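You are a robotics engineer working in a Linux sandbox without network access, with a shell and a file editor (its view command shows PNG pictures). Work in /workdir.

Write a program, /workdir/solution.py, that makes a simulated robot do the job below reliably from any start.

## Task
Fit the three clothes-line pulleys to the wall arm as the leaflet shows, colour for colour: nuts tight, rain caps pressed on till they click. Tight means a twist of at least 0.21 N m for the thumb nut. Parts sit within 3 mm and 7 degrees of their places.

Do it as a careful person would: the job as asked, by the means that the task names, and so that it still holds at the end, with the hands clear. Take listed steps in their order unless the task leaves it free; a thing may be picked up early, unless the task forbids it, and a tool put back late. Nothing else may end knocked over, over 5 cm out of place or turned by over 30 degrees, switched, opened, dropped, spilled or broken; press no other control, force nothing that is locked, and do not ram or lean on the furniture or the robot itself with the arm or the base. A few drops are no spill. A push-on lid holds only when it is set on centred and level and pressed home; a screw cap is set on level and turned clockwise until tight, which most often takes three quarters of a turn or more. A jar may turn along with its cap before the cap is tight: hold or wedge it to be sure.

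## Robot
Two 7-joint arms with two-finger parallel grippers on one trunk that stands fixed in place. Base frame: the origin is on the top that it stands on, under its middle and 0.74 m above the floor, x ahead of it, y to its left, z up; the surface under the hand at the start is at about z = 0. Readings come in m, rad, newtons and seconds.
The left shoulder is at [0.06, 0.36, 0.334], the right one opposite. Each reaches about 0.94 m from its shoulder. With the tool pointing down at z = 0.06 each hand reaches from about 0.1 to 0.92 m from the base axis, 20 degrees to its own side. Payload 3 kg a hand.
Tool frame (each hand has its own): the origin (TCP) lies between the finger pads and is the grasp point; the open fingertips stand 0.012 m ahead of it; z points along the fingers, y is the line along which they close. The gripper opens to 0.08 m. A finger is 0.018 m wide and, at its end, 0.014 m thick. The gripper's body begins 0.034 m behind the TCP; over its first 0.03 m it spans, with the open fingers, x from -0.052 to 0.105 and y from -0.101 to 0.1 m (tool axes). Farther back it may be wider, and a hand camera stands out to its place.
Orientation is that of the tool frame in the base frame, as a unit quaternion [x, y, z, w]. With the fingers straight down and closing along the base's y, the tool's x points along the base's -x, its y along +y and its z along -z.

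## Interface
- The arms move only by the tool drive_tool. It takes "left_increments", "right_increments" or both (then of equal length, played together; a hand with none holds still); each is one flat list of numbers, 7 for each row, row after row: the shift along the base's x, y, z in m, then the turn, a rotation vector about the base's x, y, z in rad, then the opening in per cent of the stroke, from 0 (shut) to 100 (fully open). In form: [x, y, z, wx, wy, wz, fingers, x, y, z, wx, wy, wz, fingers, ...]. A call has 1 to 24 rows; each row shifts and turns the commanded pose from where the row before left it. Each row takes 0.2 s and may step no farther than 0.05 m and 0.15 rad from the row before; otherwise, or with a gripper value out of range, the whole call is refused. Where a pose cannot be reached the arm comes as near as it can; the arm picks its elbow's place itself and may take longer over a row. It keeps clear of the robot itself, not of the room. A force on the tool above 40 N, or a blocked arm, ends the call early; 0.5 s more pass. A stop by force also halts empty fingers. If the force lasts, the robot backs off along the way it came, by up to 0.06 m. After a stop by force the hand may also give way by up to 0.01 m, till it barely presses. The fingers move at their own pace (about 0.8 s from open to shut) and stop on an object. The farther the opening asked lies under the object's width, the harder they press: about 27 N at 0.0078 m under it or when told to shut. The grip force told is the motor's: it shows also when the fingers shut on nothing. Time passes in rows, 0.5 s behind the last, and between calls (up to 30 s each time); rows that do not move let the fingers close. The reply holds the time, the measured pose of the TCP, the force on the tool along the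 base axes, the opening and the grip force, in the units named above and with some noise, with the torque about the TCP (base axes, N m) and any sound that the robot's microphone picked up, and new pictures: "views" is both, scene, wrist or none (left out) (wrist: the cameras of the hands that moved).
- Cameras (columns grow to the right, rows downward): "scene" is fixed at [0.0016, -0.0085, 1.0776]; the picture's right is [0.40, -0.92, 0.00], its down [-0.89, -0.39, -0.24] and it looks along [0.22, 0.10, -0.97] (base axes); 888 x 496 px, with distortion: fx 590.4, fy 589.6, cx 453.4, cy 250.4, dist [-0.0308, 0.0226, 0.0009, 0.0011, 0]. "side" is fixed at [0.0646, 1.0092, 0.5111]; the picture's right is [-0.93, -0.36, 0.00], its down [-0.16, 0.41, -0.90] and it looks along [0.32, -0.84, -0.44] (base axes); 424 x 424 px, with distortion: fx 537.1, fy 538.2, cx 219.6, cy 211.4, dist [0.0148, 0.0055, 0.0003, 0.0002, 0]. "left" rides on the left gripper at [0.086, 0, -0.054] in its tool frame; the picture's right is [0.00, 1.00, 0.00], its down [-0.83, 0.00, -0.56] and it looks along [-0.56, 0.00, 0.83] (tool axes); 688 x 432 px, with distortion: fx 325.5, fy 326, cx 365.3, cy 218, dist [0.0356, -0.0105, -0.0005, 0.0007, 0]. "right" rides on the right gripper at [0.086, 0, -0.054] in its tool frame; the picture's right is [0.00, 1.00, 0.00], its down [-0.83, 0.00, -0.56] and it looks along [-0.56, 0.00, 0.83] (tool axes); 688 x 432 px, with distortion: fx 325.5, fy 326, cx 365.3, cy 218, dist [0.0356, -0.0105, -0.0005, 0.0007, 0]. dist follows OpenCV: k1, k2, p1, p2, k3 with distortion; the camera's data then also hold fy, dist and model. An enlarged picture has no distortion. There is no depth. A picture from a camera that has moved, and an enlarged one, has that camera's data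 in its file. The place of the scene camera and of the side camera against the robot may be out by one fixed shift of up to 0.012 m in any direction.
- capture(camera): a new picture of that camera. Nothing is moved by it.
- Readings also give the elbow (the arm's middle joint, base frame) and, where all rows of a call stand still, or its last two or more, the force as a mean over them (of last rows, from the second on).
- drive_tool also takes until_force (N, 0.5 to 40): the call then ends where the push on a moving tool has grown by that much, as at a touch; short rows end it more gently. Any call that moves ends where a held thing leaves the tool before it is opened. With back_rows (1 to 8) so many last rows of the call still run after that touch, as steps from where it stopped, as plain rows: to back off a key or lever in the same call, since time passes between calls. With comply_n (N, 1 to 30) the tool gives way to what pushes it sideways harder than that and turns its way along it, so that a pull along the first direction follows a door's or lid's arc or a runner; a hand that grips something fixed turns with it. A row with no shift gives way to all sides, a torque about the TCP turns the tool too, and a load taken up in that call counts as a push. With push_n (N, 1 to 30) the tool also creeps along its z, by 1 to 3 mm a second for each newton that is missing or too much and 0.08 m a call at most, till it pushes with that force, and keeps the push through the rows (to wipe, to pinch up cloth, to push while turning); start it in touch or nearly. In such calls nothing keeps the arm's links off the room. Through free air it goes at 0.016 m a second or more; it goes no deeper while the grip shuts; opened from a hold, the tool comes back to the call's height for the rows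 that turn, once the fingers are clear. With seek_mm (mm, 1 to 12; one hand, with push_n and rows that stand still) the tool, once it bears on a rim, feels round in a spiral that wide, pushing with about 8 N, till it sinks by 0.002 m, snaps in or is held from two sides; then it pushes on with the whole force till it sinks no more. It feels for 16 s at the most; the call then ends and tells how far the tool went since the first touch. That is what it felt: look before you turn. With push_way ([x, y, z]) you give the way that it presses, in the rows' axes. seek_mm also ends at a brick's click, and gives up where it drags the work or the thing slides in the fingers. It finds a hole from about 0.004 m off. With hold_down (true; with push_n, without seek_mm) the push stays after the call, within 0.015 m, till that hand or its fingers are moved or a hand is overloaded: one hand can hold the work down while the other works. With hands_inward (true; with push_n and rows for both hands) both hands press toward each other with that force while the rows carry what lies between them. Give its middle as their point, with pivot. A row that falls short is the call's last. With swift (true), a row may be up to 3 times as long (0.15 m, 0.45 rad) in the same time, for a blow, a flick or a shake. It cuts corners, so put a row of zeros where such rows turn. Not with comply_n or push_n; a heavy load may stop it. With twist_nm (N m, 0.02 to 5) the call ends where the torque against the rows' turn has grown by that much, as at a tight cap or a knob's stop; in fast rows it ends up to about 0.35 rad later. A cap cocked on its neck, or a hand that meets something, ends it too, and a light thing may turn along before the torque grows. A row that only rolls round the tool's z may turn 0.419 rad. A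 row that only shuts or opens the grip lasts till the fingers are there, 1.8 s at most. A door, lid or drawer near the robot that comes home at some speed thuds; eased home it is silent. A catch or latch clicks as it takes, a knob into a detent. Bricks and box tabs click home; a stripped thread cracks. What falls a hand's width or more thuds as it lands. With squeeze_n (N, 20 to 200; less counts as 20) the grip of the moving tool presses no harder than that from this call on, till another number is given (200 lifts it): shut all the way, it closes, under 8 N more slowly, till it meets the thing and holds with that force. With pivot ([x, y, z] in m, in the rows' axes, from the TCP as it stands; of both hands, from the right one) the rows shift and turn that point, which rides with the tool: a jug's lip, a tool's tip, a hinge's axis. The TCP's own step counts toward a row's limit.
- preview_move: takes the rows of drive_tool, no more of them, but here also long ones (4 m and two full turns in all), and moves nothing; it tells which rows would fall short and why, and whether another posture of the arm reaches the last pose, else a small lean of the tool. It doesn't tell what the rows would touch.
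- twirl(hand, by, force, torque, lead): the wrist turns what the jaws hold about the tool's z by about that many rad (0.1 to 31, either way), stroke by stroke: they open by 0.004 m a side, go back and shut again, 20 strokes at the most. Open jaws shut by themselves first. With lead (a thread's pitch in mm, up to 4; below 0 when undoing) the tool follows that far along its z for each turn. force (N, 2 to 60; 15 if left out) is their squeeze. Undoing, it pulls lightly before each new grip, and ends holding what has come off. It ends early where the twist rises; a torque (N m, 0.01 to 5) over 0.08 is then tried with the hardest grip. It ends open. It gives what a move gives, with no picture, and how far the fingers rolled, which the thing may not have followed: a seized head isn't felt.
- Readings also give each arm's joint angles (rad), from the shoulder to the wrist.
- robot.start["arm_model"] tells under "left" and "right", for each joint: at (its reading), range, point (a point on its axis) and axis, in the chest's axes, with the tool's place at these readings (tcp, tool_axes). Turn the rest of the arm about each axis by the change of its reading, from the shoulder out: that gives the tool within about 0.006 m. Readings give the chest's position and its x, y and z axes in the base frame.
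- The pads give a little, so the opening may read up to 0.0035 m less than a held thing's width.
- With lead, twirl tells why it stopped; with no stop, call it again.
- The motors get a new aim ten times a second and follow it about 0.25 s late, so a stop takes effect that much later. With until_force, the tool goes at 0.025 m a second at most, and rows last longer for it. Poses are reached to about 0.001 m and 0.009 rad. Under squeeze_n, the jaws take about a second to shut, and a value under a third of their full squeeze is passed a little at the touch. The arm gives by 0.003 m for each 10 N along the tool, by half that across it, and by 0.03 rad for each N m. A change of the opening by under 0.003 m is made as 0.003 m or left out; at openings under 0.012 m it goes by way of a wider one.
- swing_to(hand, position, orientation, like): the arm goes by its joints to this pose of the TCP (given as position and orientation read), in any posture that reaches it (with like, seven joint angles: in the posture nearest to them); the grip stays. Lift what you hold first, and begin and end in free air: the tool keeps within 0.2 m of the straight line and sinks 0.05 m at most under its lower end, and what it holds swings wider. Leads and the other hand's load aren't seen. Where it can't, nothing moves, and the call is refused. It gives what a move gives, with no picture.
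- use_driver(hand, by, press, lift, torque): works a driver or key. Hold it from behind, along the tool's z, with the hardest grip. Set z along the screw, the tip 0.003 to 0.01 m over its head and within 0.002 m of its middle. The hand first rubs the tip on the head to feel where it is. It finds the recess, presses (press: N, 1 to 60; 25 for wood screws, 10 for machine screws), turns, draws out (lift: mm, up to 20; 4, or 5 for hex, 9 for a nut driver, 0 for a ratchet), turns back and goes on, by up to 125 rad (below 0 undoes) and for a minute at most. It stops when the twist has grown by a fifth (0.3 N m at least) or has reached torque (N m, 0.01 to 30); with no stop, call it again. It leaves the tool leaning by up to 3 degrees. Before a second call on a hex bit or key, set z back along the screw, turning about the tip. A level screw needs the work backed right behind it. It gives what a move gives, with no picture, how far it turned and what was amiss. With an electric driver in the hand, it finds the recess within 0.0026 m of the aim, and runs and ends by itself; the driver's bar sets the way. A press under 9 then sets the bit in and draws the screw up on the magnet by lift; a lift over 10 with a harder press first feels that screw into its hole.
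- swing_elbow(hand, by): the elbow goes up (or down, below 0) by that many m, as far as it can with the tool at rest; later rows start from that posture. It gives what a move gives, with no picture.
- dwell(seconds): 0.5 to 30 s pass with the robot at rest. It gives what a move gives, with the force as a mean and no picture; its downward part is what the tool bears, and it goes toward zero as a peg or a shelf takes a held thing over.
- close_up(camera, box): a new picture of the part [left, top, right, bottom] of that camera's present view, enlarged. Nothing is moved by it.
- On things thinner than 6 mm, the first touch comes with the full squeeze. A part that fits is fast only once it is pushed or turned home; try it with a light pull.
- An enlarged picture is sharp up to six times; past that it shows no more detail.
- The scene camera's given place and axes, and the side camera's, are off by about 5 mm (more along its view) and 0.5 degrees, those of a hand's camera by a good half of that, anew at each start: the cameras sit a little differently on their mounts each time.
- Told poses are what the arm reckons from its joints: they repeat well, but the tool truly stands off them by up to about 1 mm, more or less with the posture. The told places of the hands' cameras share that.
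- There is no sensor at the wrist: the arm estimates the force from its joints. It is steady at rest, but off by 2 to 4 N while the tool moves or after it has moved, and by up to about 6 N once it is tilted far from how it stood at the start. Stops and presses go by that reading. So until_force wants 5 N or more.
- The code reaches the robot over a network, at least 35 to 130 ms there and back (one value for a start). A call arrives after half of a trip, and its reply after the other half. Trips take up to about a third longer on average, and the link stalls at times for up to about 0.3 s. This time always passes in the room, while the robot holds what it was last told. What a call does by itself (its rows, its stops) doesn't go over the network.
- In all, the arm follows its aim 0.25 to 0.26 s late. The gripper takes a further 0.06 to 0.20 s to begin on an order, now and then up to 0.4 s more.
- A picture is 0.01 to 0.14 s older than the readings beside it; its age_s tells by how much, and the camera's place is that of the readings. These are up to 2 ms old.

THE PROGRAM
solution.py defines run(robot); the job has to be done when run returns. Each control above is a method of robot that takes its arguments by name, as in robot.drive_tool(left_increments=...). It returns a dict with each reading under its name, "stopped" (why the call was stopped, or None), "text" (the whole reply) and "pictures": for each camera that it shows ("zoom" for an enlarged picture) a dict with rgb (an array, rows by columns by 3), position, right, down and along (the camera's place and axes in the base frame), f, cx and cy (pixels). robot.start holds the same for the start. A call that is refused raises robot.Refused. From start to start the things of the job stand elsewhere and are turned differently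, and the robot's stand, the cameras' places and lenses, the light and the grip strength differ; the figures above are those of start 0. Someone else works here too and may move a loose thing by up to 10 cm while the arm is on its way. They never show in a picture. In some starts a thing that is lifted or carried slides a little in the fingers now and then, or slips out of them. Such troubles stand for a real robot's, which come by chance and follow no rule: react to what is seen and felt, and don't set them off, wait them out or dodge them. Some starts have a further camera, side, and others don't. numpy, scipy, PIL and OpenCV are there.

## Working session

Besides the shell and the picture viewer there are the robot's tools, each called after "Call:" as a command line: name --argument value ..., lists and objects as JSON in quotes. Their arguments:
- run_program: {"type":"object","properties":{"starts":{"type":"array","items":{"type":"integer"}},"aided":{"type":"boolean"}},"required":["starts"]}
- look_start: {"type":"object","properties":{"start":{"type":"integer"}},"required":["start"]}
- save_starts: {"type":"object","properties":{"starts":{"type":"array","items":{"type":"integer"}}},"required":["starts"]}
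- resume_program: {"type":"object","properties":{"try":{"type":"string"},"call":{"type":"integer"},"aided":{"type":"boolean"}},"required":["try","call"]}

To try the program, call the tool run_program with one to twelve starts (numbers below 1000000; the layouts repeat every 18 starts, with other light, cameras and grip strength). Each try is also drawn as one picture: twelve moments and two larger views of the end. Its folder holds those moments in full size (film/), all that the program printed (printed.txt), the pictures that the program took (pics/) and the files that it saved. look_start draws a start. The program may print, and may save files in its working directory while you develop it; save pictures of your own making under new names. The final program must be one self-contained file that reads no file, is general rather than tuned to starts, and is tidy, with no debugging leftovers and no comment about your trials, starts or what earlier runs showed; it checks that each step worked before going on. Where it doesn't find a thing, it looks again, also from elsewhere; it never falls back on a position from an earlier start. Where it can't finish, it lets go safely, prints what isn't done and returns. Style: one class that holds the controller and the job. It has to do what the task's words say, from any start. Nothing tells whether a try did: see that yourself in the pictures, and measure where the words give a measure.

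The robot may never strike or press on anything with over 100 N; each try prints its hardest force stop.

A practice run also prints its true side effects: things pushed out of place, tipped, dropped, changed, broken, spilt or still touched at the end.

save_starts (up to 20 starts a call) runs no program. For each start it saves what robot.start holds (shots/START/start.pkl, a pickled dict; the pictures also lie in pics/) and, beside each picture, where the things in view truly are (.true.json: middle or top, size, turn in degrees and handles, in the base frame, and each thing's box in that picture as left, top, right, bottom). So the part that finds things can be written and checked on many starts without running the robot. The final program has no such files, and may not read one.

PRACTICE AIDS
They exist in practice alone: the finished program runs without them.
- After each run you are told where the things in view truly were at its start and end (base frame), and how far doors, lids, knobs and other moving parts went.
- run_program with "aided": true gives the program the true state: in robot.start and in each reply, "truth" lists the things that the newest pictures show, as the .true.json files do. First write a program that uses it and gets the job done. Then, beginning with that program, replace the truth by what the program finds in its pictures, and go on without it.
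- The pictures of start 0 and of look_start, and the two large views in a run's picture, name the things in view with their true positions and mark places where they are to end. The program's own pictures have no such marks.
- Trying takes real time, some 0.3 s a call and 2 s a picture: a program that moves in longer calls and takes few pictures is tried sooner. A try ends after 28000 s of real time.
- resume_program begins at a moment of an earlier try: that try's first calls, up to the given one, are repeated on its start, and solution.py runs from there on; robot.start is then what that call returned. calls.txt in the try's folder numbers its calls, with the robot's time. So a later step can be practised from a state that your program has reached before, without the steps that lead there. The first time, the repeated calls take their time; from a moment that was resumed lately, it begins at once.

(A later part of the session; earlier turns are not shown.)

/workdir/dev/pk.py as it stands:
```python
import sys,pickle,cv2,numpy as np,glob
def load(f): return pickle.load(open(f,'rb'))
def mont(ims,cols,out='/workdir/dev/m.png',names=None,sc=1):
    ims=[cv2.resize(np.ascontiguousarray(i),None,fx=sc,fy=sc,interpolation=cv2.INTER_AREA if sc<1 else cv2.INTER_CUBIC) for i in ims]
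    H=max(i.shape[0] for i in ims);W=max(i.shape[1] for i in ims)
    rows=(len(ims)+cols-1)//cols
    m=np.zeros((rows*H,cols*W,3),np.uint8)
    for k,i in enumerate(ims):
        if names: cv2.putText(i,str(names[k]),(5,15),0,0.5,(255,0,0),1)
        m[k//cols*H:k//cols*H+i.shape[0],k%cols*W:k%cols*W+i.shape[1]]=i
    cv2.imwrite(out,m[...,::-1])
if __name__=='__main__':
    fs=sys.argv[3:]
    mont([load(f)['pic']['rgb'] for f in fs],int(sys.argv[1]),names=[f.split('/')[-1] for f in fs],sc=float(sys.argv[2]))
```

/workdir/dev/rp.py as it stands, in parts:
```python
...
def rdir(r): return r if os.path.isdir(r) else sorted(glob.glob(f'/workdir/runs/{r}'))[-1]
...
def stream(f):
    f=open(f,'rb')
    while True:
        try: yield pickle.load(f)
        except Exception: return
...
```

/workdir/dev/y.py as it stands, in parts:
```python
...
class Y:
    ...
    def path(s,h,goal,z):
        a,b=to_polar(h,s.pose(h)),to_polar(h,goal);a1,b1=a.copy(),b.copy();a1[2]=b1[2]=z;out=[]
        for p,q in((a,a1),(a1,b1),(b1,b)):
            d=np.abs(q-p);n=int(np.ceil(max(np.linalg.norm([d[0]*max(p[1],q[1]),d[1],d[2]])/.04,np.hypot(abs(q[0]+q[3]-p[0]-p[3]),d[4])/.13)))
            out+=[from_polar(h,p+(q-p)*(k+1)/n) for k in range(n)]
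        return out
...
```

Call:
run_program --starts '[1001,2114,3227,4340,5453,6566,7679,8792,9905,11018,12131,13244]'

```text
start 1001: the program ran to its end; ended at 927 s after 497 calls; force stops 0; side effects: none; picture: runs/041_start1001/film.png
truly, at the start (base frame, m): wall arm middle [0.285, 0.17, 0.034], turned -90.0 degrees; axle bush middle [0.211, 0.417, 0.016], turned -90.0 degrees; green pulley middle [0.395, 0.503, 0.013], turned -90.0 degrees; line guard middle [0.158, -0.115, 0.02], turned 0.0 degrees; axle bush middle [0.303, 0.417, 0.016], turned -90.0 degrees; red pulley middle [0.211, 0.504, 0.013], turned -90.0 degrees; line guard middle [0.258, -0.116, 0.02], turned 0.0 degrees; axle bush middle [0.395, 0.416, 0.016], turned -90.0 degrees; blue pulley middle [0.303, 0.504, 0.013], turned -90.0 degrees; line guard middle [0.357, -0.117, 0.02], turned 0.0 degrees; thumb nut middle [0.165, -0.175, 0.011], turned -90.0 degrees; rain cap middle [0.165, -0.229, 0.013], turned -90.0 degrees; thumb nut middle [0.257, -0.176, 0.011], turned -90.0 degrees; rain cap middle [0.257, -0.23, 0.013], turned -90.0 degrees; thumb nut middle [0.349, -0.177, 0.011], turned -90.0 degrees; rain cap middle [0.349, -0.231, 0.013], turned -90.0 degrees
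truly, at the end (base frame, m): wall arm middle [0.284, 0.167, 0.034], turned -91.0 degrees; axle bush middle [0.282, 0.042, 0.026], turned 164.0 degrees; green pulley middle [0.285, 0.242, 0.027], turned 152.0 degrees; line guard middle [0.282, 0.041, 0.025], turned -91.0 degrees; axle bush middle [0.283, 0.142, 0.026], turned 165.0 degrees; red pulley middle [0.283, 0.142, 0.027], turned -176.0 degrees; line guard middle [0.283, 0.141, 0.025], turned -91.0 degrees; axle bush middle [0.285, 0.242, 0.026], turned -136.0 degrees; blue pulley middle [0.282, 0.042, 0.027], turned 179.0 degrees; line guard middle [0.284, 0.241, 0.025], turned -91.0 degrees; thumb nut middle [0.282, 0.042, 0.048], turned -79.0 degrees; rain cap middle [0.282, 0.042, 0.068], turned -90.0 degrees; thumb nut middle [0.283, 0.142, 0.048], turned -50.0 degrees; rain cap middle [0.283, 0.142, 0.068], turned -75.0 degrees; thumb nut middle [0.285, 0.242, 0.048], turned -49.0 degrees; rain cap middle [0.285, 0.242, 0.068], turned -79.0 degrees
Trying again: the pulley is not where it was
All three pulleys are fitted.

start 2114: the program ran to its end; ended at 962 s after 515 calls; force stops 0; side effects: none; picture: runs/041_start2114/film.png
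truly, at the start (base frame, m): wall arm middle [0.34, 0.106, 0.034], turned -89.0 degrees; axle bush middle [0.239, 0.382, 0.016], turned -93.0 degrees; green pulley middle [0.427, 0.459, 0.013], turned -93.0 degrees; line guard middle [0.244, -0.149, 0.02], turned 2.0 degrees; axle bush middle [0.33, 0.377, 0.016], turned -93.0 degrees; red pulley middle [0.243, 0.469, 0.013], turned -93.0 degrees; line guard middle [0.343, -0.146, 0.02], turned 2.0 degrees; axle bush middle [0.422, 0.372, 0.016], turned -93.0 degrees; blue pulley middle [0.335, 0.464, 0.013], turned -93.0 degrees; line guard middle [0.442, -0.142, 0.02], turned 2.0 degrees; thumb nut middle [0.253, -0.209, 0.011], turned -88.0 degrees; rain cap middle [0.255, -0.263, 0.013], turned -88.0 degrees; thumb nut middle [0.345, -0.206, 0.011], turned -88.0 degrees; rain cap middle [0.347, -0.26, 0.013], turned -88.0 degrees; thumb nut middle [0.437, -0.203, 0.011], turned -88.0 degrees; rain cap middle [0.439, -0.257, 0.013], turned -88.0 degrees
truly, at the end (base frame, m): wall arm middle [0.339, 0.101, 0.034], turned -91.0 degrees; axle bush middle [0.337, -0.023, 0.026], turned 177.0 degrees; green pulley middle [0.339, 0.176, 0.027], turned -153.0 degrees; line guard middle [0.338, -0.023, 0.025], turned -91.0 degrees; axle bush middle [0.338, 0.077, 0.026], turned 161.0 degrees; red pulley middle [0.338, 0.077, 0.027], turned 176.0 degrees; line guard middle [0.338, 0.077, 0.025], turned -91.0 degrees; axle bush middle [0.339, 0.177, 0.026], turned -153.0 degrees; blue pulley middle [0.338, -0.024, 0.027], turned 177.0 degrees; line guard middle [0.339, 0.177, 0.025], turned -91.0 degrees; thumb nut middle [0.337, -0.024, 0.048], turned -52.0 degrees; rain cap middle [0.337, -0.024, 0.068],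 turned -104.0 degrees; thumb nut middle [0.338, 0.076, 0.048], turned -48.0 degrees; rain cap middle [0.338, 0.076, 0.068], turned -103.0 degrees; thumb nut middle [0.339, 0.176, 0.048], turned -49.0 degrees; rain cap middle [0.339, 0.176, 0.068], turned -103.0 degrees
All three pulleys are fitted.

start 3227: the program ran to its end; ended at 951 s after 489 calls; force stops 0; side effects: none; picture: runs/041_start3227/film.png
truly, at the start (base frame, m): wall arm middle [0.286, 0.189, 0.034], turned -90.0 degrees; axle bush middle [0.207, 0.429, 0.016], turned -89.0 degrees; green pulley middle [0.39, 0.519, 0.013], turned -89.0 degrees; line guard middle [0.187, -0.077, 0.02], turned -11.0 degrees; axle bush middle [0.299, 0.431, 0.016], turned -89.0 degrees; red pulley middle [0.206, 0.516, 0.013], turned -89.0 degrees; line guard middle [0.284, -0.096, 0.02], turned -11.0 degrees; axle bush middle [0.391, 0.432, 0.016], turned -89.0 degrees; blue pulley middle [0.298, 0.518, 0.013], turned -89.0 degrees; line guard middle [0.382, -0.116, 0.02], turned -11.0 degrees; thumb nut middle [0.182, -0.137, 0.011], turned -101.0 degrees; rain cap middle [0.172, -0.19, 0.013], turned -101.0 degrees; thumb nut middle [0.272, -0.155, 0.011], turned -101.0 degrees; rain cap middle [0.262, -0.208, 0.013], turned -101.0 degrees; thumb nut middle [0.363, -0.173, 0.011], turned -101.0 degrees; rain cap middle [0.352, -0.226, 0.013], turned -101.0 degrees
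truly, at the end (base frame, m): wall arm middle [0.283, 0.183, 0.034], turned -92.0 degrees; axle bush middle [0.279, 0.058, 0.026], turned 149.0 degrees; green pulley middle [0.286, 0.258, 0.027], turned -166.0 degrees; line guard middle [0.278, 0.058, 0.025], turned -93.0 degrees; axle bush middle [0.283, 0.158, 0.026], turned 163.0 degrees; red pulley middle [0.284, 0.158, 0.027], turned 163.0 degrees; line guard middle [0.282, 0.158, 0.025], turned -92.0 degrees; axle bush middle [0.286, 0.258, 0.026], turned -136.0 degrees; blue pulley middle [0.279, 0.058, 0.027], turned 179.0 degrees; line guard middle [0.286, 0.258, 0.025], turned -92.0 degrees; thumb nut middle [0.278, 0.058, 0.048], turned -84.0 degrees; rain cap middle [0.278, 0.058, 0.068], turned -103.0 degrees; thumb nut middle [0.282, 0.158, 0.048], turned -85.0 degrees; rain cap middle [0.282, 0.158, 0.068], turned -72.0 degrees; thumb nut middle [0.286, 0.258, 0.048], turned -54.0 degrees; rain cap middle [0.286, 0.258, 0.068], turned -88.0 degrees
Trying again: the line guard is not where it was
All three pulleys are fitted.

start 4340: the program ran to its end; ended at 432 s after 243 calls; force stops 0; side effects: none; picture: runs/041_start4340/film.png
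truly, at the start (base frame, m): wall arm middle [0.342, 0.167, 0.034], turned -89.0 degrees; axle bush middle [0.252, 0.429, 0.016], turned -93.0 degrees; green pulley middle [0.44, 0.507, 0.013], turned -93.0 degrees; line guard middle [0.225, -0.101, 0.02], turned 5.0 degrees; axle bush middle [0.343, 0.425, 0.016], turned -93.0 degrees; red pulley middle [0.256, 0.516, 0.013], turned -93.0 degrees; line guard middle [0.324, -0.092, 0.02], turned 5.0 degrees; axle bush middle [0.435, 0.42, 0.016], turned -93.0 degrees; blue pulley middle [0.348, 0.512, 0.013], turned -93.0 degrees; line guard middle [0.423, -0.084, 0.02], turned 5.0 degrees; thumb nut middle [0.238, -0.16, 0.011], turned -85.0 degrees; rain cap middle [0.242, -0.214, 0.013], turned -85.0 degrees; thumb nut middle [0.329, -0.152, 0.011], turned -85.0 degrees; rain cap middle [0.334, -0.206, 0.013], turned -85.0 degrees; thumb nut middle [0.421, -0.144, 0.011], turned -85.0 degrees; rain cap middle [0.426, -0.198, 0.013], turned -85.0 degrees
truly, at the end (base frame, m): wall arm middle [0.342, 0.174, 0.034], turned -89.0 degrees; axle bush middle [0.343, 0.05, 0.026], turned 167.0 degrees; green pulley middle [0.34, 0.25, 0.04], turned -151.0 degrees; line guard middle [0.225, -0.101, 0.02], turned 5.0 degrees; axle bush middle [0.342, 0.15, 0.026], turned 162.0 degrees; red pulley middle [0.342, 0.149, 0.027], turned -153.0 degrees; line guard middle [0.324, -0.092, 0.02], turned 5.0 degrees; axle bush middle [0.341, 0.249, 0.026], turned -151.0 degrees; blue pulley middle [0.344, 0.049, 0.027], turned 180.0 degrees; line guard middle [0.423, -0.084, 0.02], turned 5.0 degrees; thumb nut middle [0.238, -0.16, 0.011], turned -85.0 degrees; rain cap middle [0.242, -0.214, 0.013], turned -85.0 degrees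; thumb nut middle [0.329, -0.152, 0.011], turned -85.0 degrees; rain cap middle [0.334, -0.206, 0.013], turned -85.0 degrees; thumb nut middle [0.421, -0.144, 0.011], turned -85.0 degrees; rain cap middle [0.426, -0.198, 0.013], turned -85.0 degrees
Trying again: the pulley won't line up with its stud
Trying again: the wall arm is not where it was
Not finished: no pulley can be found and reached
Stud 1 still lacks: pulley, line guard, thumb nut, rain cap
Stud 2 still lacks: line guard, thumb nut, rain cap
Stud 3 still lacks: line guard, thumb nut, rain cap

start 5453: the program ran to its end; ended at 339 s after 196 calls; force stops 0; side effects: none; picture: runs/041_start5453/film.png
truly, at the start (base frame, m): wall arm middle [0.347, 0.163, 0.034], turned -99.0 degrees; axle bush middle [0.181, 0.423, 0.016], turned -88.0 degrees; green pulley middle [0.361, 0.518, 0.013], turned -88.0 degrees; line guard middle [0.194, -0.107, 0.02], turned 0.0 degrees; axle bush middle [0.273, 0.427, 0.016], turned -88.0 degrees; red pulley middle [0.177, 0.51, 0.013], turned -88.0 degrees; line guard middle [0.293, -0.107, 0.02], turned 0.0 degrees; axle bush middle [0.365, 0.431, 0.016], turned -88.0 degrees; blue pulley middle [0.269, 0.514, 0.013], turned -88.0 degrees; line guard middle [0.392, -0.107, 0.02], turned 0.0 degrees; thumb nut middle [0.201, -0.167, 0.011], turned -90.0 degrees; rain cap middle [0.202, -0.221, 0.013], turned -90.0 degrees; thumb nut middle [0.293, -0.167, 0.011], turned -90.0 degrees; rain cap middle [0.294, -0.221, 0.013], turned -90.0 degrees; thumb nut middle [0.385, -0.167, 0.011], turned -90.0 degrees; rain cap middle [0.386, -0.221, 0.013], turned -90.0 degrees
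truly, at the end (base frame, m): wall arm middle [0.347, 0.163, 0.034], turned -99.0 degrees; axle bush middle [0.327, 0.04, 0.026], turned -142.0 degrees; green pulley middle [0.359, 0.238, 0.027], turned -142.0 degrees; line guard middle [0.194, -0.107, 0.02], turned 0.0 degrees; axle bush middle [0.343, 0.139, 0.026], turned -142.0 degrees; red pulley middle [0.343, 0.138, 0.037], turned -141.0 degrees; line guard middle [0.293, -0.107, 0.02], turned 0.0 degrees; axle bush middle [0.359, 0.238, 0.026], turned 174.0 degrees; blue pulley middle [0.327, 0.04, 0.027], turned 173.0 degrees; line guard middle [0.392, -0.107, 0.02], turned 0.0 degrees; thumb nut middle [0.201, -0.167, 0.011], turned -90.0 degrees; rain cap middle [0.202, -0.221, 0.013], turned -90.0 degrees; thumb nut middle [0.293, -0.167, 0.011], turned -90.0 degrees; rain cap middle [0.294, -0.221, 0.013], turned -90.0 degrees; thumb nut middle [0.385, -0.167, 0.011], turned -90.0 degrees; rain cap middle [0.386, -0.221, 0.013], turned -90.0 degrees
Not finished: the pulley won't go home
Stud 1 still lacks: line guard, thumb nut, rain cap
Stud 2 still lacks: pulley, line guard, thumb nut, rain cap
Stud 3 still lacks: line guard, thumb nut, rain cap

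start 6566: the program ran to its end; ended at 219 s after 118 calls; force stops 0; side effects: none; picture: runs/041_start6566/film.png
truly, at the start (base frame, m): wall arm middle [0.285, 0.12, 0.034], turned -90.0 degrees; axle bush middle [0.191, 0.376, 0.016], turned -88.0 degrees; green pulley middle [0.372, 0.468, 0.013], turned -88.0 degrees; line guard middle [0.169, -0.152, 0.02], turned 7.0 degrees; axle bush middle [0.283, 0.378, 0.016], turned -88.0 degrees; red pulley middle [0.188, 0.463, 0.013], turned -88.0 degrees; line guard middle [0.268, -0.14, 0.02], turned 7.0 degrees; axle bush middle [0.375, 0.381, 0.016], turned -88.0 degrees; blue pulley middle [0.28, 0.465, 0.013], turned -88.0 degrees; line guard middle [0.366, -0.128, 0.02], turned 7.0 degrees; thumb nut middle [0.184, -0.211, 0.011], turned -83.0 degrees; rain cap middle [0.19, -0.265, 0.013], turned -83.0 degrees; thumb nut middle [0.275, -0.2, 0.011], turned -83.0 degrees; rain cap middle [0.281, -0.253, 0.013], turned -83.0 degrees; thumb nut middle [0.366, -0.189, 0.011], turned -83.0 degrees; rain cap middle [0.373, -0.242, 0.013], turned -83.0 degrees
truly, at the end (base frame, m): wall arm middle [0.287, 0.123, 0.034], turned -90.0 degrees; axle bush middle [0.287, 0.097, 0.026], turned -133.0 degrees; green pulley middle [0.372, 0.468, 0.013], turned -88.0 degrees; line guard middle [0.169, -0.152, 0.02], turned 7.0 degrees; axle bush middle [0.287, 0.198, 0.026], turned 165.0 degrees; red pulley middle [0.188, 0.463, 0.013], turned -88.0 degrees; line guard middle [0.268, -0.14, 0.02], turned 7.0 degrees; axle bush middle [0.375, 0.291, 0.01], turned 162.0 degrees; blue pulley middle [0.28, 0.465, 0.013], turned -88.0 degrees; line guard middle [0.366, -0.128, 0.02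], turned 7.0 degrees; thumb nut middle [0.184, -0.211, 0.011], turned -83.0 degrees; rain cap middle [0.19, -0.265, 0.013], turned -83.0 degrees; thumb nut middle [0.275, -0.2, 0.011], turned -83.0 degrees; rain cap middle [0.281, -0.253, 0.013], turned -83.0 degrees; thumb nut middle [0.366, -0.189, 0.011], turned -83.0 degrees; rain cap middle [0.373, -0.242, 0.013], turned -83.0 degrees
Trying again: stopped in row 8 (left hand): the held thing left the tool; the commanded pose is now the measured one
Not finished: no axle bush can be found and reached
Stud 1 still lacks: pulley, line guard, thumb nut, rain cap
Stud 2 still lacks: pulley, line guard, thumb nut, rain cap
Stud 3 still lacks: axle bush, pulley, line guard, thumb nut, rain cap

start 7679: the program ran to its end; ended at 925 s after 506 calls; force stops 0; side effects: none; picture: runs/041_start7679/film.png
truly, at the start (base frame, m): wall arm middle [0.285, 0.17, 0.034], turned -90.0 degrees; axle bush middle [0.211, 0.417, 0.016], turned -90.0 degrees; green pulley middle [0.395, 0.503, 0.013], turned -90.0 degrees; line guard middle [0.158, -0.115, 0.02], turned 0.0 degrees; axle bush middle [0.303, 0.417, 0.016], turned -90.0 degrees; red pulley middle [0.211, 0.504, 0.013], turned -90.0 degrees; line guard middle [0.258, -0.116, 0.02], turned 0.0 degrees; axle bush middle [0.395, 0.416, 0.016], turned -90.0 degrees; blue pulley middle [0.303, 0.504, 0.013], turned -90.0 degrees; line guard middle [0.357, -0.117, 0.02], turned 0.0 degrees; thumb nut middle [0.165, -0.175, 0.011], turned -90.0 degrees; rain cap middle [0.165, -0.229, 0.013], turned -90.0 degrees; thumb nut middle [0.257, -0.176, 0.011], turned -90.0 degrees; rain cap middle [0.257, -0.23, 0.013], turned -90.0 degrees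; thumb nut middle [0.349, -0.177, 0.011], turned -90.0 degrees; rain cap middle [0.349, -0.231, 0.013], turned -90.0 degrees
truly, at the end (base frame, m): wall arm middle [0.287, 0.169, 0.034], turned -90.0 degrees; axle bush middle [0.287, 0.044, 0.026], turned 165.0 degrees; green pulley middle [0.288, 0.245, 0.027], turned -143.0 degrees; line guard middle [0.287, 0.044, 0.025], turned -90.0 degrees; axle bush middle [0.287, 0.144, 0.026], turned 165.0 degrees; red pulley middle [0.287, 0.144, 0.027], turned -178.0 degrees; line guard middle [0.287, 0.144, 0.025], turned -90.0 degrees; axle bush middle [0.287, 0.244, 0.026], turned -114.0 degrees; blue pulley middle [0.287, 0.044, 0.027], turned 180.0 degrees; line guard middle [0.287, 0.243, 0.025], turned -90.0 degrees; thumb nut middle [0.287, 0.044, 0.048], turned -78.0 degrees; rain cap middle [0.287, 0.044, 0.068], turned -92.0 degrees; thumb nut middle [0.287, 0.144, 0.048], turned -47.0 degrees; rain cap middle [0.287, 0.144, 0.068], turned -76.0 degrees; thumb nut middle [0.287, 0.244, 0.048], turned -37.0 degrees; rain cap middle [0.287, 0.244, 0.068], turned -75.0 degrees
All three pulleys are fitted.

start 8792: the program ran to its end; ended at 965 s after 547 calls; force stops 0; side effects: none; picture: runs/041_start8792/film.png
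truly, at the start (base frame, m): wall arm middle [0.34, 0.106, 0.034], turned -89.0 degrees; axle bush middle [0.239, 0.382, 0.016], turned -93.0 degrees; green pulley middle [0.427, 0.459, 0.013], turned -93.0 degrees; line guard middle [0.244, -0.149, 0.02], turned 2.0 degrees; axle bush middle [0.33, 0.377, 0.016], turned -93.0 degrees; red pulley middle [0.243, 0.469, 0.013], turned -93.0 degrees; line guard middle [0.343, -0.146, 0.02], turned 2.0 degrees; axle bush middle [0.422, 0.372, 0.016], turned -93.0 degrees; blue pulley middle [0.335, 0.464, 0.013], turned -93.0 degrees; line guard middle [0.442, -0.142, 0.02], turned 2.0 degrees; thumb nut middle [0.253, -0.209, 0.011], turned -88.0 degrees; rain cap middle [0.255, -0.263, 0.013], turned -88.0 degrees; thumb nut middle [0.345, -0.206, 0.011], turned -88.0 degrees; rain cap middle [0.347, -0.26, 0.013], turned -88.0 degrees; thumb nut middle [0.437, -0.203, 0.011], turned -88.0 degrees; rain cap middle [0.439, -0.257, 0.013], turned -88.0 degrees
truly, at the end (base frame, m): wall arm middle [0.34, 0.104, 0.034], turned -89.0 degrees; axle bush middle [0.342, -0.021, 0.026], turned 178.0 degrees; green pulley middle [0.34, 0.179, 0.027], turned -152.0 degrees; line guard middle [0.342, -0.021, 0.025], turned -89.0 degrees; axle bush middle [0.341, 0.08, 0.026], turned 163.0 degrees; red pulley middle [0.341, 0.079, 0.027], turned 176.0 degrees; line guard middle [0.341, 0.08, 0.025], turned -89.0 degrees; axle bush middle [0.339, 0.179, 0.026], turned -152.0 degrees; blue pulley middle [0.342, -0.021, 0.027], turned -168.0 degrees; line guard middle [0.34, 0.179, 0.025], turned -89.0 degrees; thumb nut middle [0.342, -0.021, 0.048], turned -49.0 degrees; rain cap middle [0.342, -0.021, 0.068], turned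 -101.0 degrees; thumb nut middle [0.341, 0.079, 0.048], turned -47.0 degrees; rain cap middle [0.341, 0.079, 0.068], turned -99.0 degrees; thumb nut middle [0.34, 0.179, 0.048], turned -46.0 degrees; rain cap middle [0.34, 0.179, 0.068], turned -89.0 degrees
Trying again: the pulley is not where it was
Trying again: stopped in row 4 (left hand): the held thing left the tool; the commanded pose is now the measured one
All three pulleys are fitted.

start 9905: the program ran to its end; ended at 236 s after 144 calls; force stops 0; side effects: none; picture: runs/041_start9905/film.png
truly, at the start (base frame, m): wall arm middle [0.286, 0.189, 0.034], turned -90.0 degrees; axle bush middle [0.207, 0.429, 0.016], turned -89.0 degrees; green pulley middle [0.39, 0.519, 0.013], turned -89.0 degrees; line guard middle [0.187, -0.077, 0.02], turned -11.0 degrees; axle bush middle [0.299, 0.431, 0.016], turned -89.0 degrees; red pulley middle [0.206, 0.516, 0.013], turned -89.0 degrees; line guard middle [0.284, -0.096, 0.02], turned -11.0 degrees; axle bush middle [0.391, 0.432, 0.016], turned -89.0 degrees; blue pulley middle [0.298, 0.518, 0.013], turned -89.0 degrees; line guard middle [0.382, -0.116, 0.02], turned -11.0 degrees; thumb nut middle [0.182, -0.137, 0.011], turned -101.0 degrees; rain cap middle [0.172, -0.19, 0.013], turned -101.0 degrees; thumb nut middle [0.272, -0.155, 0.011], turned -101.0 degrees; rain cap middle [0.262, -0.208, 0.013], turned -101.0 degrees; thumb nut middle [0.363, -0.173, 0.011], turned -101.0 degrees; rain cap middle [0.352, -0.226, 0.013], turned -101.0 degrees
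truly, at the end (base frame, m): wall arm middle [0.287, 0.189, 0.034], turned -90.0 degrees; axle bush middle [0.287, 0.065, 0.026], turned 152.0 degrees; green pulley middle [0.39, 0.519, 0.013], turned -89.0 degrees; line guard middle [0.187, -0.077, 0.02], turned -11.0 degrees; axle bush middle [0.287, 0.165, 0.026], turned 166.0 degrees; red pulley middle [0.206, 0.516, 0.013], turned -89.0 degrees; line guard middle [0.284, -0.096, 0.02], turned -11.0 degrees; axle bush middle [0.287, 0.264, 0.026], turned -134.0 degrees; blue pulley middle [0.287, 0.064, 0.035], turned -178.0 degrees; line guard middle [0.382, -0.116, 0.02], turned -11.0 degrees; thumb nut middle [0.182, -0.137, 0.011], turned -101.0 degrees; rain cap middle [0.172, -0.19, 0.013], turned -101.0 degrees; thumb nut middle [0.272, -0.155, 0.011], turned -101.0 degrees; rain cap middle [0.262, -0.208, 0.013], turned -101.0 degrees; thumb nut middle [0.363, -0.173, 0.011], turned -101.0 degrees; rain cap middle [0.352, -0.226, 0.013], turned -101.0 degrees
Not finished: the pulley won't go home
Stud 1 still lacks: pulley, line guard, thumb nut, rain cap
Stud 2 still lacks: pulley, line guard, thumb nut, rain cap
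Stud 3 still lacks: pulley, line guard, thumb nut, rain cap

start 11018: the program ran to its end; ended at 348 s after 199 calls; force stops 0; side effects: none; picture: runs/041_start11018/film.png
truly, at the start (base frame, m): wall arm middle [0.342, 0.167, 0.034], turned -89.0 degrees; axle bush middle [0.251, 0.429, 0.016], turned -93.0 degrees; green pulley middle [0.44, 0.507, 0.013], turned -93.0 degrees; line guard middle [0.225, -0.101, 0.02], turned 5.0 degrees; axle bush middle [0.343, 0.425, 0.016], turned -93.0 degrees; red pulley middle [0.256, 0.516, 0.013], turned -93.0 degrees; line guard middle [0.324, -0.092, 0.02], turned 5.0 degrees; axle bush middle [0.435, 0.42, 0.016], turned -93.0 degrees; blue pulley middle [0.348, 0.512, 0.013], turned -93.0 degrees; line guard middle [0.423, -0.084, 0.02], turned 5.0 degrees; thumb nut middle [0.238, -0.16, 0.011], turned -85.0 degrees; rain cap middle [0.243, -0.214, 0.013], turned -85.0 degrees; thumb nut middle [0.329, -0.152, 0.011], turned -85.0 degrees; rain cap middle [0.334, -0.206, 0.013], turned -85.0 degrees; thumb nut middle [0.421, -0.144, 0.011], turned -85.0 degrees; rain cap middle [0.426, -0.198, 0.013], turned -85.0 degrees
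truly, at the end (base frame, m): wall arm middle [0.343, 0.167, 0.034], turned -89.0 degrees; axle bush middle [0.345, 0.042, 0.026], turned 164.0 degrees; green pulley middle [0.341, 0.243, 0.027], turned -151.0 degrees; line guard middle [0.225, -0.101, 0.02], turned 5.0 degrees; axle bush middle [0.343, 0.143, 0.026], turned 164.0 degrees; red pulley middle [0.344, 0.143, 0.028], turned -166.0 degrees; line guard middle [0.324, -0.092, 0.02], turned 5.0 degrees; axle bush middle [0.34, 0.242, 0.026], turned -151.0 degrees; blue pulley middle [0.346, 0.042, 0.027], turned 174.0 degrees; line guard middle [0.423, -0.084, 0.02], turned 5.0 degrees; thumb nut middle [0.238, -0.16, 0.011], turned -85.0 degrees; rain cap middle [0.243, -0.214, 0.013], turned -85.0 degrees; thumb nut middle [0.329, -0.152, 0.011], turned -85.0 degrees; rain cap middle [0.334, -0.206, 0.013], turned -85.0 degrees; thumb nut middle [0.421, -0.144, 0.011], turned -85.0 degrees; rain cap middle [0.426, -0.198, 0.013], turned -85.0 degrees
Not finished: the pulley won't go home
Stud 1 still lacks: line guard, thumb nut, rain cap
Stud 2 still lacks: pulley, line guard, thumb nut, rain cap
Stud 3 still lacks: line guard, thumb nut, rain cap

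start 12131: the program ran to its end; ended at 241 s after 148 calls; force stops 0; side effects: none; picture: runs/041_start12131/film.png
truly, at the start (base frame, m): wall arm middle [0.347, 0.163, 0.034], turned -99.0 degrees; axle bush middle [0.181, 0.423, 0.016], turned -88.0 degrees; green pulley middle [0.361, 0.518, 0.013], turned -88.0 degrees; line guard middle [0.194, -0.107, 0.02], turned 0.0 degrees; axle bush middle [0.273, 0.427, 0.016], turned -88.0 degrees; red pulley middle [0.177, 0.51, 0.013], turned -88.0 degrees; line guard middle [0.293, -0.107, 0.02], turned 0.0 degrees; axle bush middle [0.365, 0.431, 0.016], turned -88.0 degrees; blue pulley middle [0.269, 0.514, 0.013], turned -88.0 degrees; line guard middle [0.392, -0.107, 0.02], turned 0.0 degrees; thumb nut middle [0.201, -0.167, 0.011], turned -90.0 degrees; rain cap middle [0.201, -0.221, 0.013], turned -90.0 degrees; thumb nut middle [0.293, -0.167, 0.011], turned -90.0 degrees; rain cap middle [0.293, -0.221, 0.013], turned -90.0 degrees; thumb nut middle [0.385, -0.167, 0.011], turned -90.0 degrees; rain cap middle [0.385, -0.221, 0.013], turned -90.0 degrees
truly, at the end (base frame, m): wall arm middle [0.346, 0.164, 0.034], turned -99.0 degrees; axle bush middle [0.327, 0.04, 0.026], turned -142.0 degrees; green pulley middle [0.358, 0.239, 0.039], turned -128.0 degrees; line guard middle [0.194, -0.107, 0.02], turned 0.0 degrees; axle bush middle [0.342, 0.139, 0.026], turned -142.0 degrees; red pulley middle [0.177, 0.51, 0.013], turned -88.0 degrees; line guard middle [0.293, -0.107, 0.02], turned 0.0 degrees; axle bush middle [0.358, 0.238, 0.026], turned 172.0 degrees; blue pulley middle [0.269, 0.514, 0.013], turned -88.0 degrees; line guard middle [0.392,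 -0.107, 0.02], turned 0.0 degrees; thumb nut middle [0.201, -0.167, 0.011], turned -90.0 degrees; rain cap middle [0.201, -0.221, 0.013], turned -90.0 degrees; thumb nut middle [0.293, -0.167, 0.011], turned -90.0 degrees; rain cap middle [0.293, -0.221, 0.013], turned -90.0 degrees; thumb nut middle [0.385, -0.167, 0.011], turned -90.0 degrees; rain cap middle [0.385, -0.221, 0.013], turned -90.0 degrees
Trying again: the right arm fell short
Trying again: the right arm fell short
Trying again: the right arm fell short
Trying again: the right arm fell short
Trying again: the right arm fell short
Trying again: the right arm fell short
Trying again: the right arm fell short
Trying again: the right arm fell short
Trying again: the right arm fell short
Trying again: the right arm fell short
Not finished: too many mishaps
Stud 1 still lacks: pulley, line guard, thumb nut, rain cap
Stud 2 still lacks: pulley, line guard, thumb nut, rain cap
Stud 3 still lacks: pulley, line guard, thumb nut, rain cap

start 13244: the program ran to its end; ended at 1018 s after 565 calls; force stops 0; side effects: none; picture: runs/041_start13244/film.png
truly, at the start (base frame, m): wall arm middle [0.285, 0.12, 0.034], turned -90.0 degrees; axle bush middle [0.191, 0.376, 0.016], turned -88.0 degrees; green pulley middle [0.372, 0.468, 0.013], turned -88.0 degrees; line guard middle [0.169, -0.152, 0.02], turned 7.0 degrees; axle bush middle [0.283, 0.378, 0.016], turned -88.0 degrees; red pulley middle [0.188, 0.463, 0.013], turned -88.0 degrees; line guard middle [0.268, -0.14, 0.02], turned 7.0 degrees; axle bush middle [0.375, 0.381, 0.016], turned -88.0 degrees; blue pulley middle [0.28, 0.465, 0.013], turned -88.0 degrees; line guard middle [0.366, -0.128, 0.02], turned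 7.0 degrees; thumb nut middle [0.184, -0.211, 0.011], turned -83.0 degrees; rain cap middle [0.19, -0.265, 0.013], turned -83.0 degrees; thumb nut middle [0.275, -0.2, 0.011], turned -83.0 degrees; rain cap middle [0.281, -0.253, 0.013], turned -83.0 degrees; thumb nut middle [0.366, -0.189, 0.011], turned -83.0 degrees; rain cap middle [0.373, -0.242, 0.013], turned -83.0 degrees
truly, at the end (base frame, m): wall arm middle [0.28, 0.12, 0.034], turned -93.0 degrees; axle bush middle [0.273, -0.004, 0.026], turned -106.0 degrees; green pulley middle [0.285, 0.196, 0.027], turned -151.0 degrees; line guard middle [0.273, -0.005, 0.025], turned -93.0 degrees; axle bush middle [0.279, 0.096, 0.026], turned 163.0 degrees; red pulley middle [0.279, 0.095, 0.027], turned -137.0 degrees; line guard middle [0.278, 0.096, 0.025], turned -93.0 degrees; axle bush middle [0.285, 0.195, 0.026], turned -150.0 degrees; blue pulley middle [0.273, -0.005, 0.027], turned 180.0 degrees; line guard middle [0.284, 0.195, 0.025], turned -93.0 degrees; thumb nut middle [0.273, -0.005, 0.048], turned -50.0 degrees; rain cap middle [0.273, -0.005, 0.068], turned -101.0 degrees; thumb nut middle [0.279, 0.095, 0.048], turned -50.0 degrees; rain cap middle [0.279, 0.095, 0.068], turned -114.0 degrees; thumb nut middle [0.284, 0.195, 0.048], turned -51.0 degrees; rain cap middle [0.284, 0.195, 0.068], turned -100.0 degrees
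Trying again: the thumb nut is not where it was
All three pulleys are fitted.
```

```bash
cd /workdir; for s in 5453 9905 11018 12131; do echo == $s; grep -E "^> press|until_force': (30|15)\}|^< see_on_stud" runs/041_start$s/log.txt | sed -E "s/\s+/ /g; s/\[[0-9]+\/[0-9]+\]//; s/stopped in (row [0-9]+).*hand\): the force on the tool (.{7}).*/\1 \2/; s/w0.00 g30 \{'until_force'://; s/ gap [0-9.]+ [0-9.]+//" | grep -v ": 15}\| 15}" | tail -14 | cut -c1-150; done
```

```text
== 5453
> press (pulley, 1, 0.0292) 
 #165 t290 l n24 d[ 0. 0. -31.2]  30} -> [342.4 138.4 59.2] F [0.0, 0.8, 5.7] Tz 0.11 row 10 changed
< see_on_stud [ 0. 0.1 29. 0.2 0.5 0. ]
> press (pulley, 1, 0.0293) 
 #172 t301 l n24 d[ 0. 0. -31.3]  30} -> [343.2 138.5 59. ] F [0.6, -0.9, 2.1] Tz 0.06 row 10 changed
< see_on_stud [ 0.1 0.2 28.6 -0. 0.1 -0. ]
> press (pulley, 1, 0.0287) 
 #179 t312 l n24 d[ 0. 0. -30.7]  30} -> [343.4 139.1 58.7] F [0.5, -1.0, 2.3] Tz 0.04 row 10 changed
< see_on_stud [ 0.2 0.1 28.4 -0.1 0.2 -0. ]
> press (pulley, 1, 0.0285) 
 #186 t322 l n24 d[ 0. 0. -30.5]  30} -> [342.4 138.5 58.4] F [1.0, -0.7, 0.5] Tz 0.03 row 10 changed
< see_on_stud [ 0.1 0.2 28.1 0.2 0.2 0. ]
> press (pulley, 1, 0.0282) 
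 #193 t333 l n24 d[ 0. 0. -30.2]  30} -> [343.3 138. 58.1] F [2.3, -0.7, 1.1] Tz 0.01 row 10 changed
== 9905
> press (pulley, 2, 0.0299) 
 #113 t188 l n24 d[ 0. 0. -31.9]  30} -> [287. 64.9 59.5] F [-0.3, 1.4, 0.7] Tz 0.05 row 10 changed
< see_on_stud [-0.3 0.8 29.3 -0.1 0.3 -0. ]
> press (pulley, 2, 0.0294) 
 #120 t198 l n24 d[ 0. 0. -31.4]  30} -> [287.9 64.2 58.7] F [-2.1, 1.7, -0.1] Tz -0.13 row 10 changed
< see_on_stud [-0.3 0.9 28.5 -0. 0.3 0. ]
> press (pulley, 2, 0.0287) 
 #127 t208 l n24 d[ 0. 0. -30.7]  30} -> [286.6 64.5 58.3] F [-0.2, 0.2, -0.2] Tz 0.02 row 10 changed
< see_on_stud [-0.2 0.8 28. -0.1 0.2 0. ]
> press (pulley, 2, 0.0281) 
 #134 t219 l n24 d[ 0. 0. -30.1]  30} -> [287.2 64.1 57.7] F [-1.2, 1.1, 0.8] Tz -0.1 row 10 changed
< see_on_stud [-0.2 0.7 27.4 0.3 0.2 0. ]
> press (pulley, 2, 0.0276) 
 #141 t230 l n24 d[ 0. 0. -29.6]  30} -> [288.2 64.5 56.7] F [-1.7, 1.1, 0.6] Tz -0.04 row 11 changed
== 11018
> press (pulley, 1, 0.0293) 
 #168 t292 l n24 d[ 0. 0. -31.3]  30} -> [342.8 142.8 58.2] F [1.0, -0.8, -0.1] Tz 0.2 row 10 changed
< see_on_stud [-0.7 0.8 28.1 0. 0.1 0. ]
> press (pulley, 1, 0.0282) 
 #175 t304 l n24 d[ 0. 0. -30.2]  30} -> [343.3 142.3 54.3] F [0.7, 0.4, 0.3] Tz 0.13 row 14 changed
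< see_on_stud [-0.7 0.6 23.8 -0. 0.1 0. ]
> press (pulley, 1, 0.0239) 
 #182 t316 l n24 d[ 0. 0. -25.9]  30} -> [343.5 143.2 52.2] F [0.5, -0.7, 0.4] Tz 0.0 row 13 changed
< see_on_stud [-0.6 0.4 22.2 0. 0.1 0. ]
> press (pulley, 1, 0.0223) 
 #189 t329 l n24 d[ 0. 0. -24.3]  30} -> [343.6 142.3 50.7] F [1.5, -0.5, 0.7] Tz 0.07 row 13 changed
< see_on_stud [-0.7 0.4 20.6 0. 0.2 0. ]
> press (pulley, 1, 0.0207) 
 #196 t342 l n24 d[ 0. 0. -22.7]  30} -> [343.6 141.9 49.1] F [1.3, -1.0, 2.6] Tz 0.1 row 14 changed
== 12131
< see_on_stud [-0.1 -0.1 12.7 -0.1 0.1 0. ]
< see_on_stud [-0.2 -0.2 14.1 -0.1 0. -0. ]
< see_on_stud [-0.3 -0.3 15.8 -0.2 0.1 0. ]
> press (axle bush, 2, 0.0158) 
 #86 t145 l n24 d[ 0. 0. -21.8] w0.00 g11 {'until_force': 30} -> [326.4 40.8 50.4] F [-5.7, 7.3, 19.6] Tz -0.17 row 16 changed
< see_on_stud [-0.2 -0.1 14. -0.3 0.4 0. ]
< see_on_stud [-0.9 -0.9 34. -0.2 0.1 -0. ]
> press (pulley, 0, 0.0341) 
 #112 t196 r n24 d[ 0. 0. -36.1]  30} -> [358.9 242. 61.8] F [-0.6, 1.2, -1.8] Tz 0.03 row 14 changed
```

```bash
cd /workdir; grep -n -m1 -A4 "^> press (pulley" runs/041_start9905/log.txt | sed -E "s/\s+/ /g" | cut -c1-150; grep -B22 -m1 "^> press (pulley" runs/041_start9905/log.txt | grep -E "#|line_up" | sed -E "s/\s+/ /g" | cut -c1-150; ls runs/041_start9905/state_*| tr '\n' ' '; echo; echo == 12131; grep -B12 -A9 -m1 "^> withdraw" runs/041_start12131/log.txt | sed -E "s/\s+/ /g" | cut -c1-200; python3 - <<'E'
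import sys;sys.path.insert(0,'/workdir/dev')
from rp import *
for i,name,kw,d in stream(rdir('041_start12131')+'/rec.pkl'):
    if name=='drive_tool' and 108<=i<=122: print(i,d.get('right_joint angles'),d.get('right_position'))
E
```

```text
208:> press (pulley, 2, 0.0310) [470/27]
209- #104 t171 l n5 d[-1.1 1.3 0. ] w0.26 g30 -> [287.1 65.4 115.4] F [-1.2, 0.0, -0.7] Tz -0.06 gap 24.6 0.1 
210- #105 t174 l n14 d[ 0. 0. -52.] w0.00 g30 {'until_force': 15} -> [286.9 65. 63.3] F [-1.4, 1.9, -0.8] Tz 0.04 gap 23.5 0.1 
211- #106 t177 l n24 d[ 0. 0. -33.] w0.00 g30 {'until_force': 30} -> [287.2 64.7 60. ] F [-2.9, 3.2, 1.0] Tz -0.05 gap 23.5 0.0 stopped in row 10 (lef
212- #107 t178 l n4 d[ 0. 0. 55.] w0.00 g30 -> [286.6 65.3 114.9] F [0.6, 0.9, -1.6] Tz -0.14 gap 23.5 0.1 
 #95 capture P37 
< line_up [ 288.2 63.5 15.7 -81. -140.7 -13.9]
 #96 t159 l n2 d[ 0.4 -0.1 -15.2] w0.00 g0 -> [287.9 63.6 86.5] F [0.4, 0.8, 0.3] Tz 0.07 gap 57.1 29.2 
 #97 t161 l n9 d[ 0. 0. -8.] w0.00 g0 {'until_force': 7} -> [287.8 63.6 78.5] F [-0.1, 1.0, -1.0] Tz 0.08 gap 57.1 29.0 
 #98 t165 l n17 d[ 0. 0. -38.8] w0.00 g0 {'until_force': 9} -> [288.4 63.4 46.2] F [-0.4, 1.0, -0.8] Tz -0.08 gap 57.1 29.0 stopped in row 16 (left ha
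 #99 t166 l n2 d[0. 0. 0.] w0.00 g84 -> [288.4 63.4 46.2] F [-0.7, 0.9, -0.7] Tz -0.09 gap 67.0 0.1 
 #100 t168 l n5 d[ 0. 0. 68.8] w0.00 g84 -> [287.7 63.9 115.1] F [0.7, 0.6, 0.4] Tz -0.12 gap 67.0 0.1 
 #101 t169 l n2 d[0. 0. 0.] w0.00 g100 -> [287.8 63.9 115.1] F [1.1, -0.1, -0.2] Tz -0.09 gap 80.0 0.1 
 #102 close_up [148, 151, 589, 427] P38 
 #103 capture P39 
runs/041_start9905/state_100.pkl runs/041_start9905/state_33.pkl runs/041_start9905/state_48.pkl runs/041_start9905/state_51.pkl runs/041_start9905/state_65.pkl runs/041_start9905/state_68.pkl runs/041_start9905/state_83.pkl runs/041_start9905/state_86.pkl 
== 12131
 #122 capture P44 
 locate measure_arm [341.6 139.2 -1.2 -0. -0. -99.2] share 0.91 L41
 locate see_on_stud [357.7 238.8 28.1 0.2 -0. -99.1] share 0.20 L42
 locate see_on_stud [358.4 237.9 26.8 -4.7 -5.2 -99. ] share 0.29 L43
< make_fast False
> scan (right, 0.3575, 0.2379) [583/32]
 #123 t211 r n7 d[ 41.4 0.1 182.1] w0.16 g100 -> [398.9 237.7 302.3] F [0.8, -1.0, -1.6] Tz 0.03 gap 80.1 0.1 
 #124 close_up [214, 59, 520, 251] P45 
 #125 close_up [214, 184, 519, 376] P46 
 loose [('pulley', 'red', 177, 511, 0, ''), ('pulley', 'blue', 269, 514, 0, ''), ('guard', '', 193, -107, 0, ''), ('nut', '', 201, -167, 0, ''), ('cap', '', 201, -221, 0, ''), ('guard', '', 293, -107,
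> scan (right, 0.3607, 0.5181) [593/34]
 #126 t214 r n10 d[-24. 280.2 -7.7] w0.00 g100 -> [400.3 272.1 300.9] F [1.0, 0.0, -1.1] Tz 0.09 gap 80.1 0.1 
> withdraw () [597/34]
> let_go (right) [597/34]
 #127 t215 r n2 d[0. 0. 0.] w0.00 g100 -> [400.3 272. 300.8] F [0.9, 0.1, -1.1] Tz 0.09 gap 80.1 0.0 
> untwist (right) [599/34]
> fit_parts (4) [599/34]
> scan (right, 0.3607, 0.5181) [599/34]
 #128 t216 r n9 d[-25.7 246. -6.5] w-0.00 g100 -> [399.9 273.6 300.9] F [0.2, -0.4, -0.6] Tz -0.01 gap 80.1 0.0 
> withdraw () [601/34]
> let_go (right) [601/34]
 #129 t217 r n2 d[0. 0. 0.] w0.00 g100 -> [399.8 273.5 300.7] F [0.2, -0.4, -0.6] Tz 0.0 gap 80.1 0.1 
108 [-0.236, -0.33, -0.244, 2.379, -0.068, 1.337, 0.072] [0.4028, -0.5464, 0.3296]
109 [0.403, 0.264, 0.33, 1.901, -0.112, 1.058, -0.068] [0.5156, 0.0292, 0.2658]
110 [0.749, 0.686, 0.408, 1.719, -0.354, 0.812, 0.021] [0.358, 0.2392, 0.1145]
111 [0.773, 0.775, 0.374, 1.705, -0.389, 0.738, 0.04] [0.358, 0.2388, 0.0657]
112 [0.782, 0.789, 0.367, 1.689, -0.394, 0.738, 0.044] [0.3589, 0.242, 0.0618]
113 [0.756, 0.689, 0.403, 1.71, -0.356, 0.813, 0.023] [0.3592, 0.2419, 0.1153]
114 [0.756, 0.689, 0.403, 1.71, -0.356, 0.813, 0.023] [0.3591, 0.242, 0.1152]
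117 [0.574, 0.421, 0.33, 1.599, 0.326, 1.531, 0.826] [0.3835, 0.1389, 0.3023]
119 [0.883, 0.663, 0.222, 1.686, 0.033, 0.866, 1.197] [0.3574, 0.2372, 0.1194]
120 [0.883, 0.661, 0.222, 1.686, 0.033, 0.864, 1.197] [0.3576, 0.2372, 0.1197]
```

```bash
cd /workdir; grep -A32 -m1 "^> thread_on (left, pulley" runs/041_start12131/log.txt | grep -E "locate|^< |until" | sed -E "s/\s+/ /g" | cut -c1-150;  grep -E "locate" runs/041_start12131/log.txt | tail -9 | sed -E "s/\s+/ /g"; python3 dev/rp.py 041_start12131 L35 L37 L38 L42
```

```text
 #101 t169 l n10 d[ 0. 0. -8.] w0.00 g0 {'until_force': 7} -> [357.7 238.4 77.3] F [0.2, 2.9, -0.7] Tz 0.06 gap 57.2 28.1 
 #102 t173 l n17 d[ 0. 0. -38.8] w0.00 g0 {'until_force': 9} -> [358.3 238.5 48.2] F [0.0, 0.7, -1.7] Tz 0.14 gap 57.2 27.8 stopped in row 14 (left ha
< thread_on True
 locate measure_arm [341.9 139.7 -1.4 0. -0. -99.3] share 0.90 L35
 locate see_on_stud [357.2 239.5 32.7 -0.1 0.2 -99.2] share 0.83 L36
< see_on_stud [-0.9 -0.9 34. -0.2 0.1 -0. ]
 #111 t193 r n14 d[ 0. 0. -48.9] w0.00 g30 {'until_force': 15} -> [358. 238.8 65.7] F [1.4, 0.5, -0.7] Tz 0.08 gap 24.2 0.1 
 #112 t196 r n24 d[ 0. 0. -36.1] w0.00 g30 {'until_force': 30} -> [358.9 242. 61.8] F [-0.6, 1.2, -1.8] Tz 0.03 gap 24.2 0.0 stopped in row 14 (right 
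< press True
 locate measure_arm [342.1 139.2 -1. 0. 0. -99.1] share 0.94 L37
 locate see_on_stud [357.1 237.4 37.7 -0.1 -0. -99.1] share 0.17 L38
 locate see_on_stud [357.3 237.7 34.1 -4.6 -2.8 -99.1] share 0.26 L39
< make_fast False
 locate measure_arm [341.9 139.7 -1.4 0. -0. -99.3] share 0.90 L35
 locate see_on_stud [357.2 239.5 32.7 -0.1 0.2 -99.2] share 0.83 L36
 locate measure_arm [342.1 139.2 -1. 0. 0. -99.1] share 0.94 L37
 locate see_on_stud [357.1 237.4 37.7 -0.1 -0. -99.1] share 0.17 L38
 locate see_on_stud [357.3 237.7 34.1 -4.6 -2.8 -99.1] share 0.26 L39
 locate find_arm [341.4 139.1 -0.6 -0. 0.1 -99.1] share 0.68 L40
 locate measure_arm [341.6 139.2 -1.2 -0. -0. -99.2] share 0.91 L41
 locate see_on_stud [357.7 238.8 28.1 0.2 -0. -99.1] share 0.20 L42
 locate see_on_stud [358.4 237.9 26.8 -4.7 -5.2 -99. ] share 0.29 L43
```

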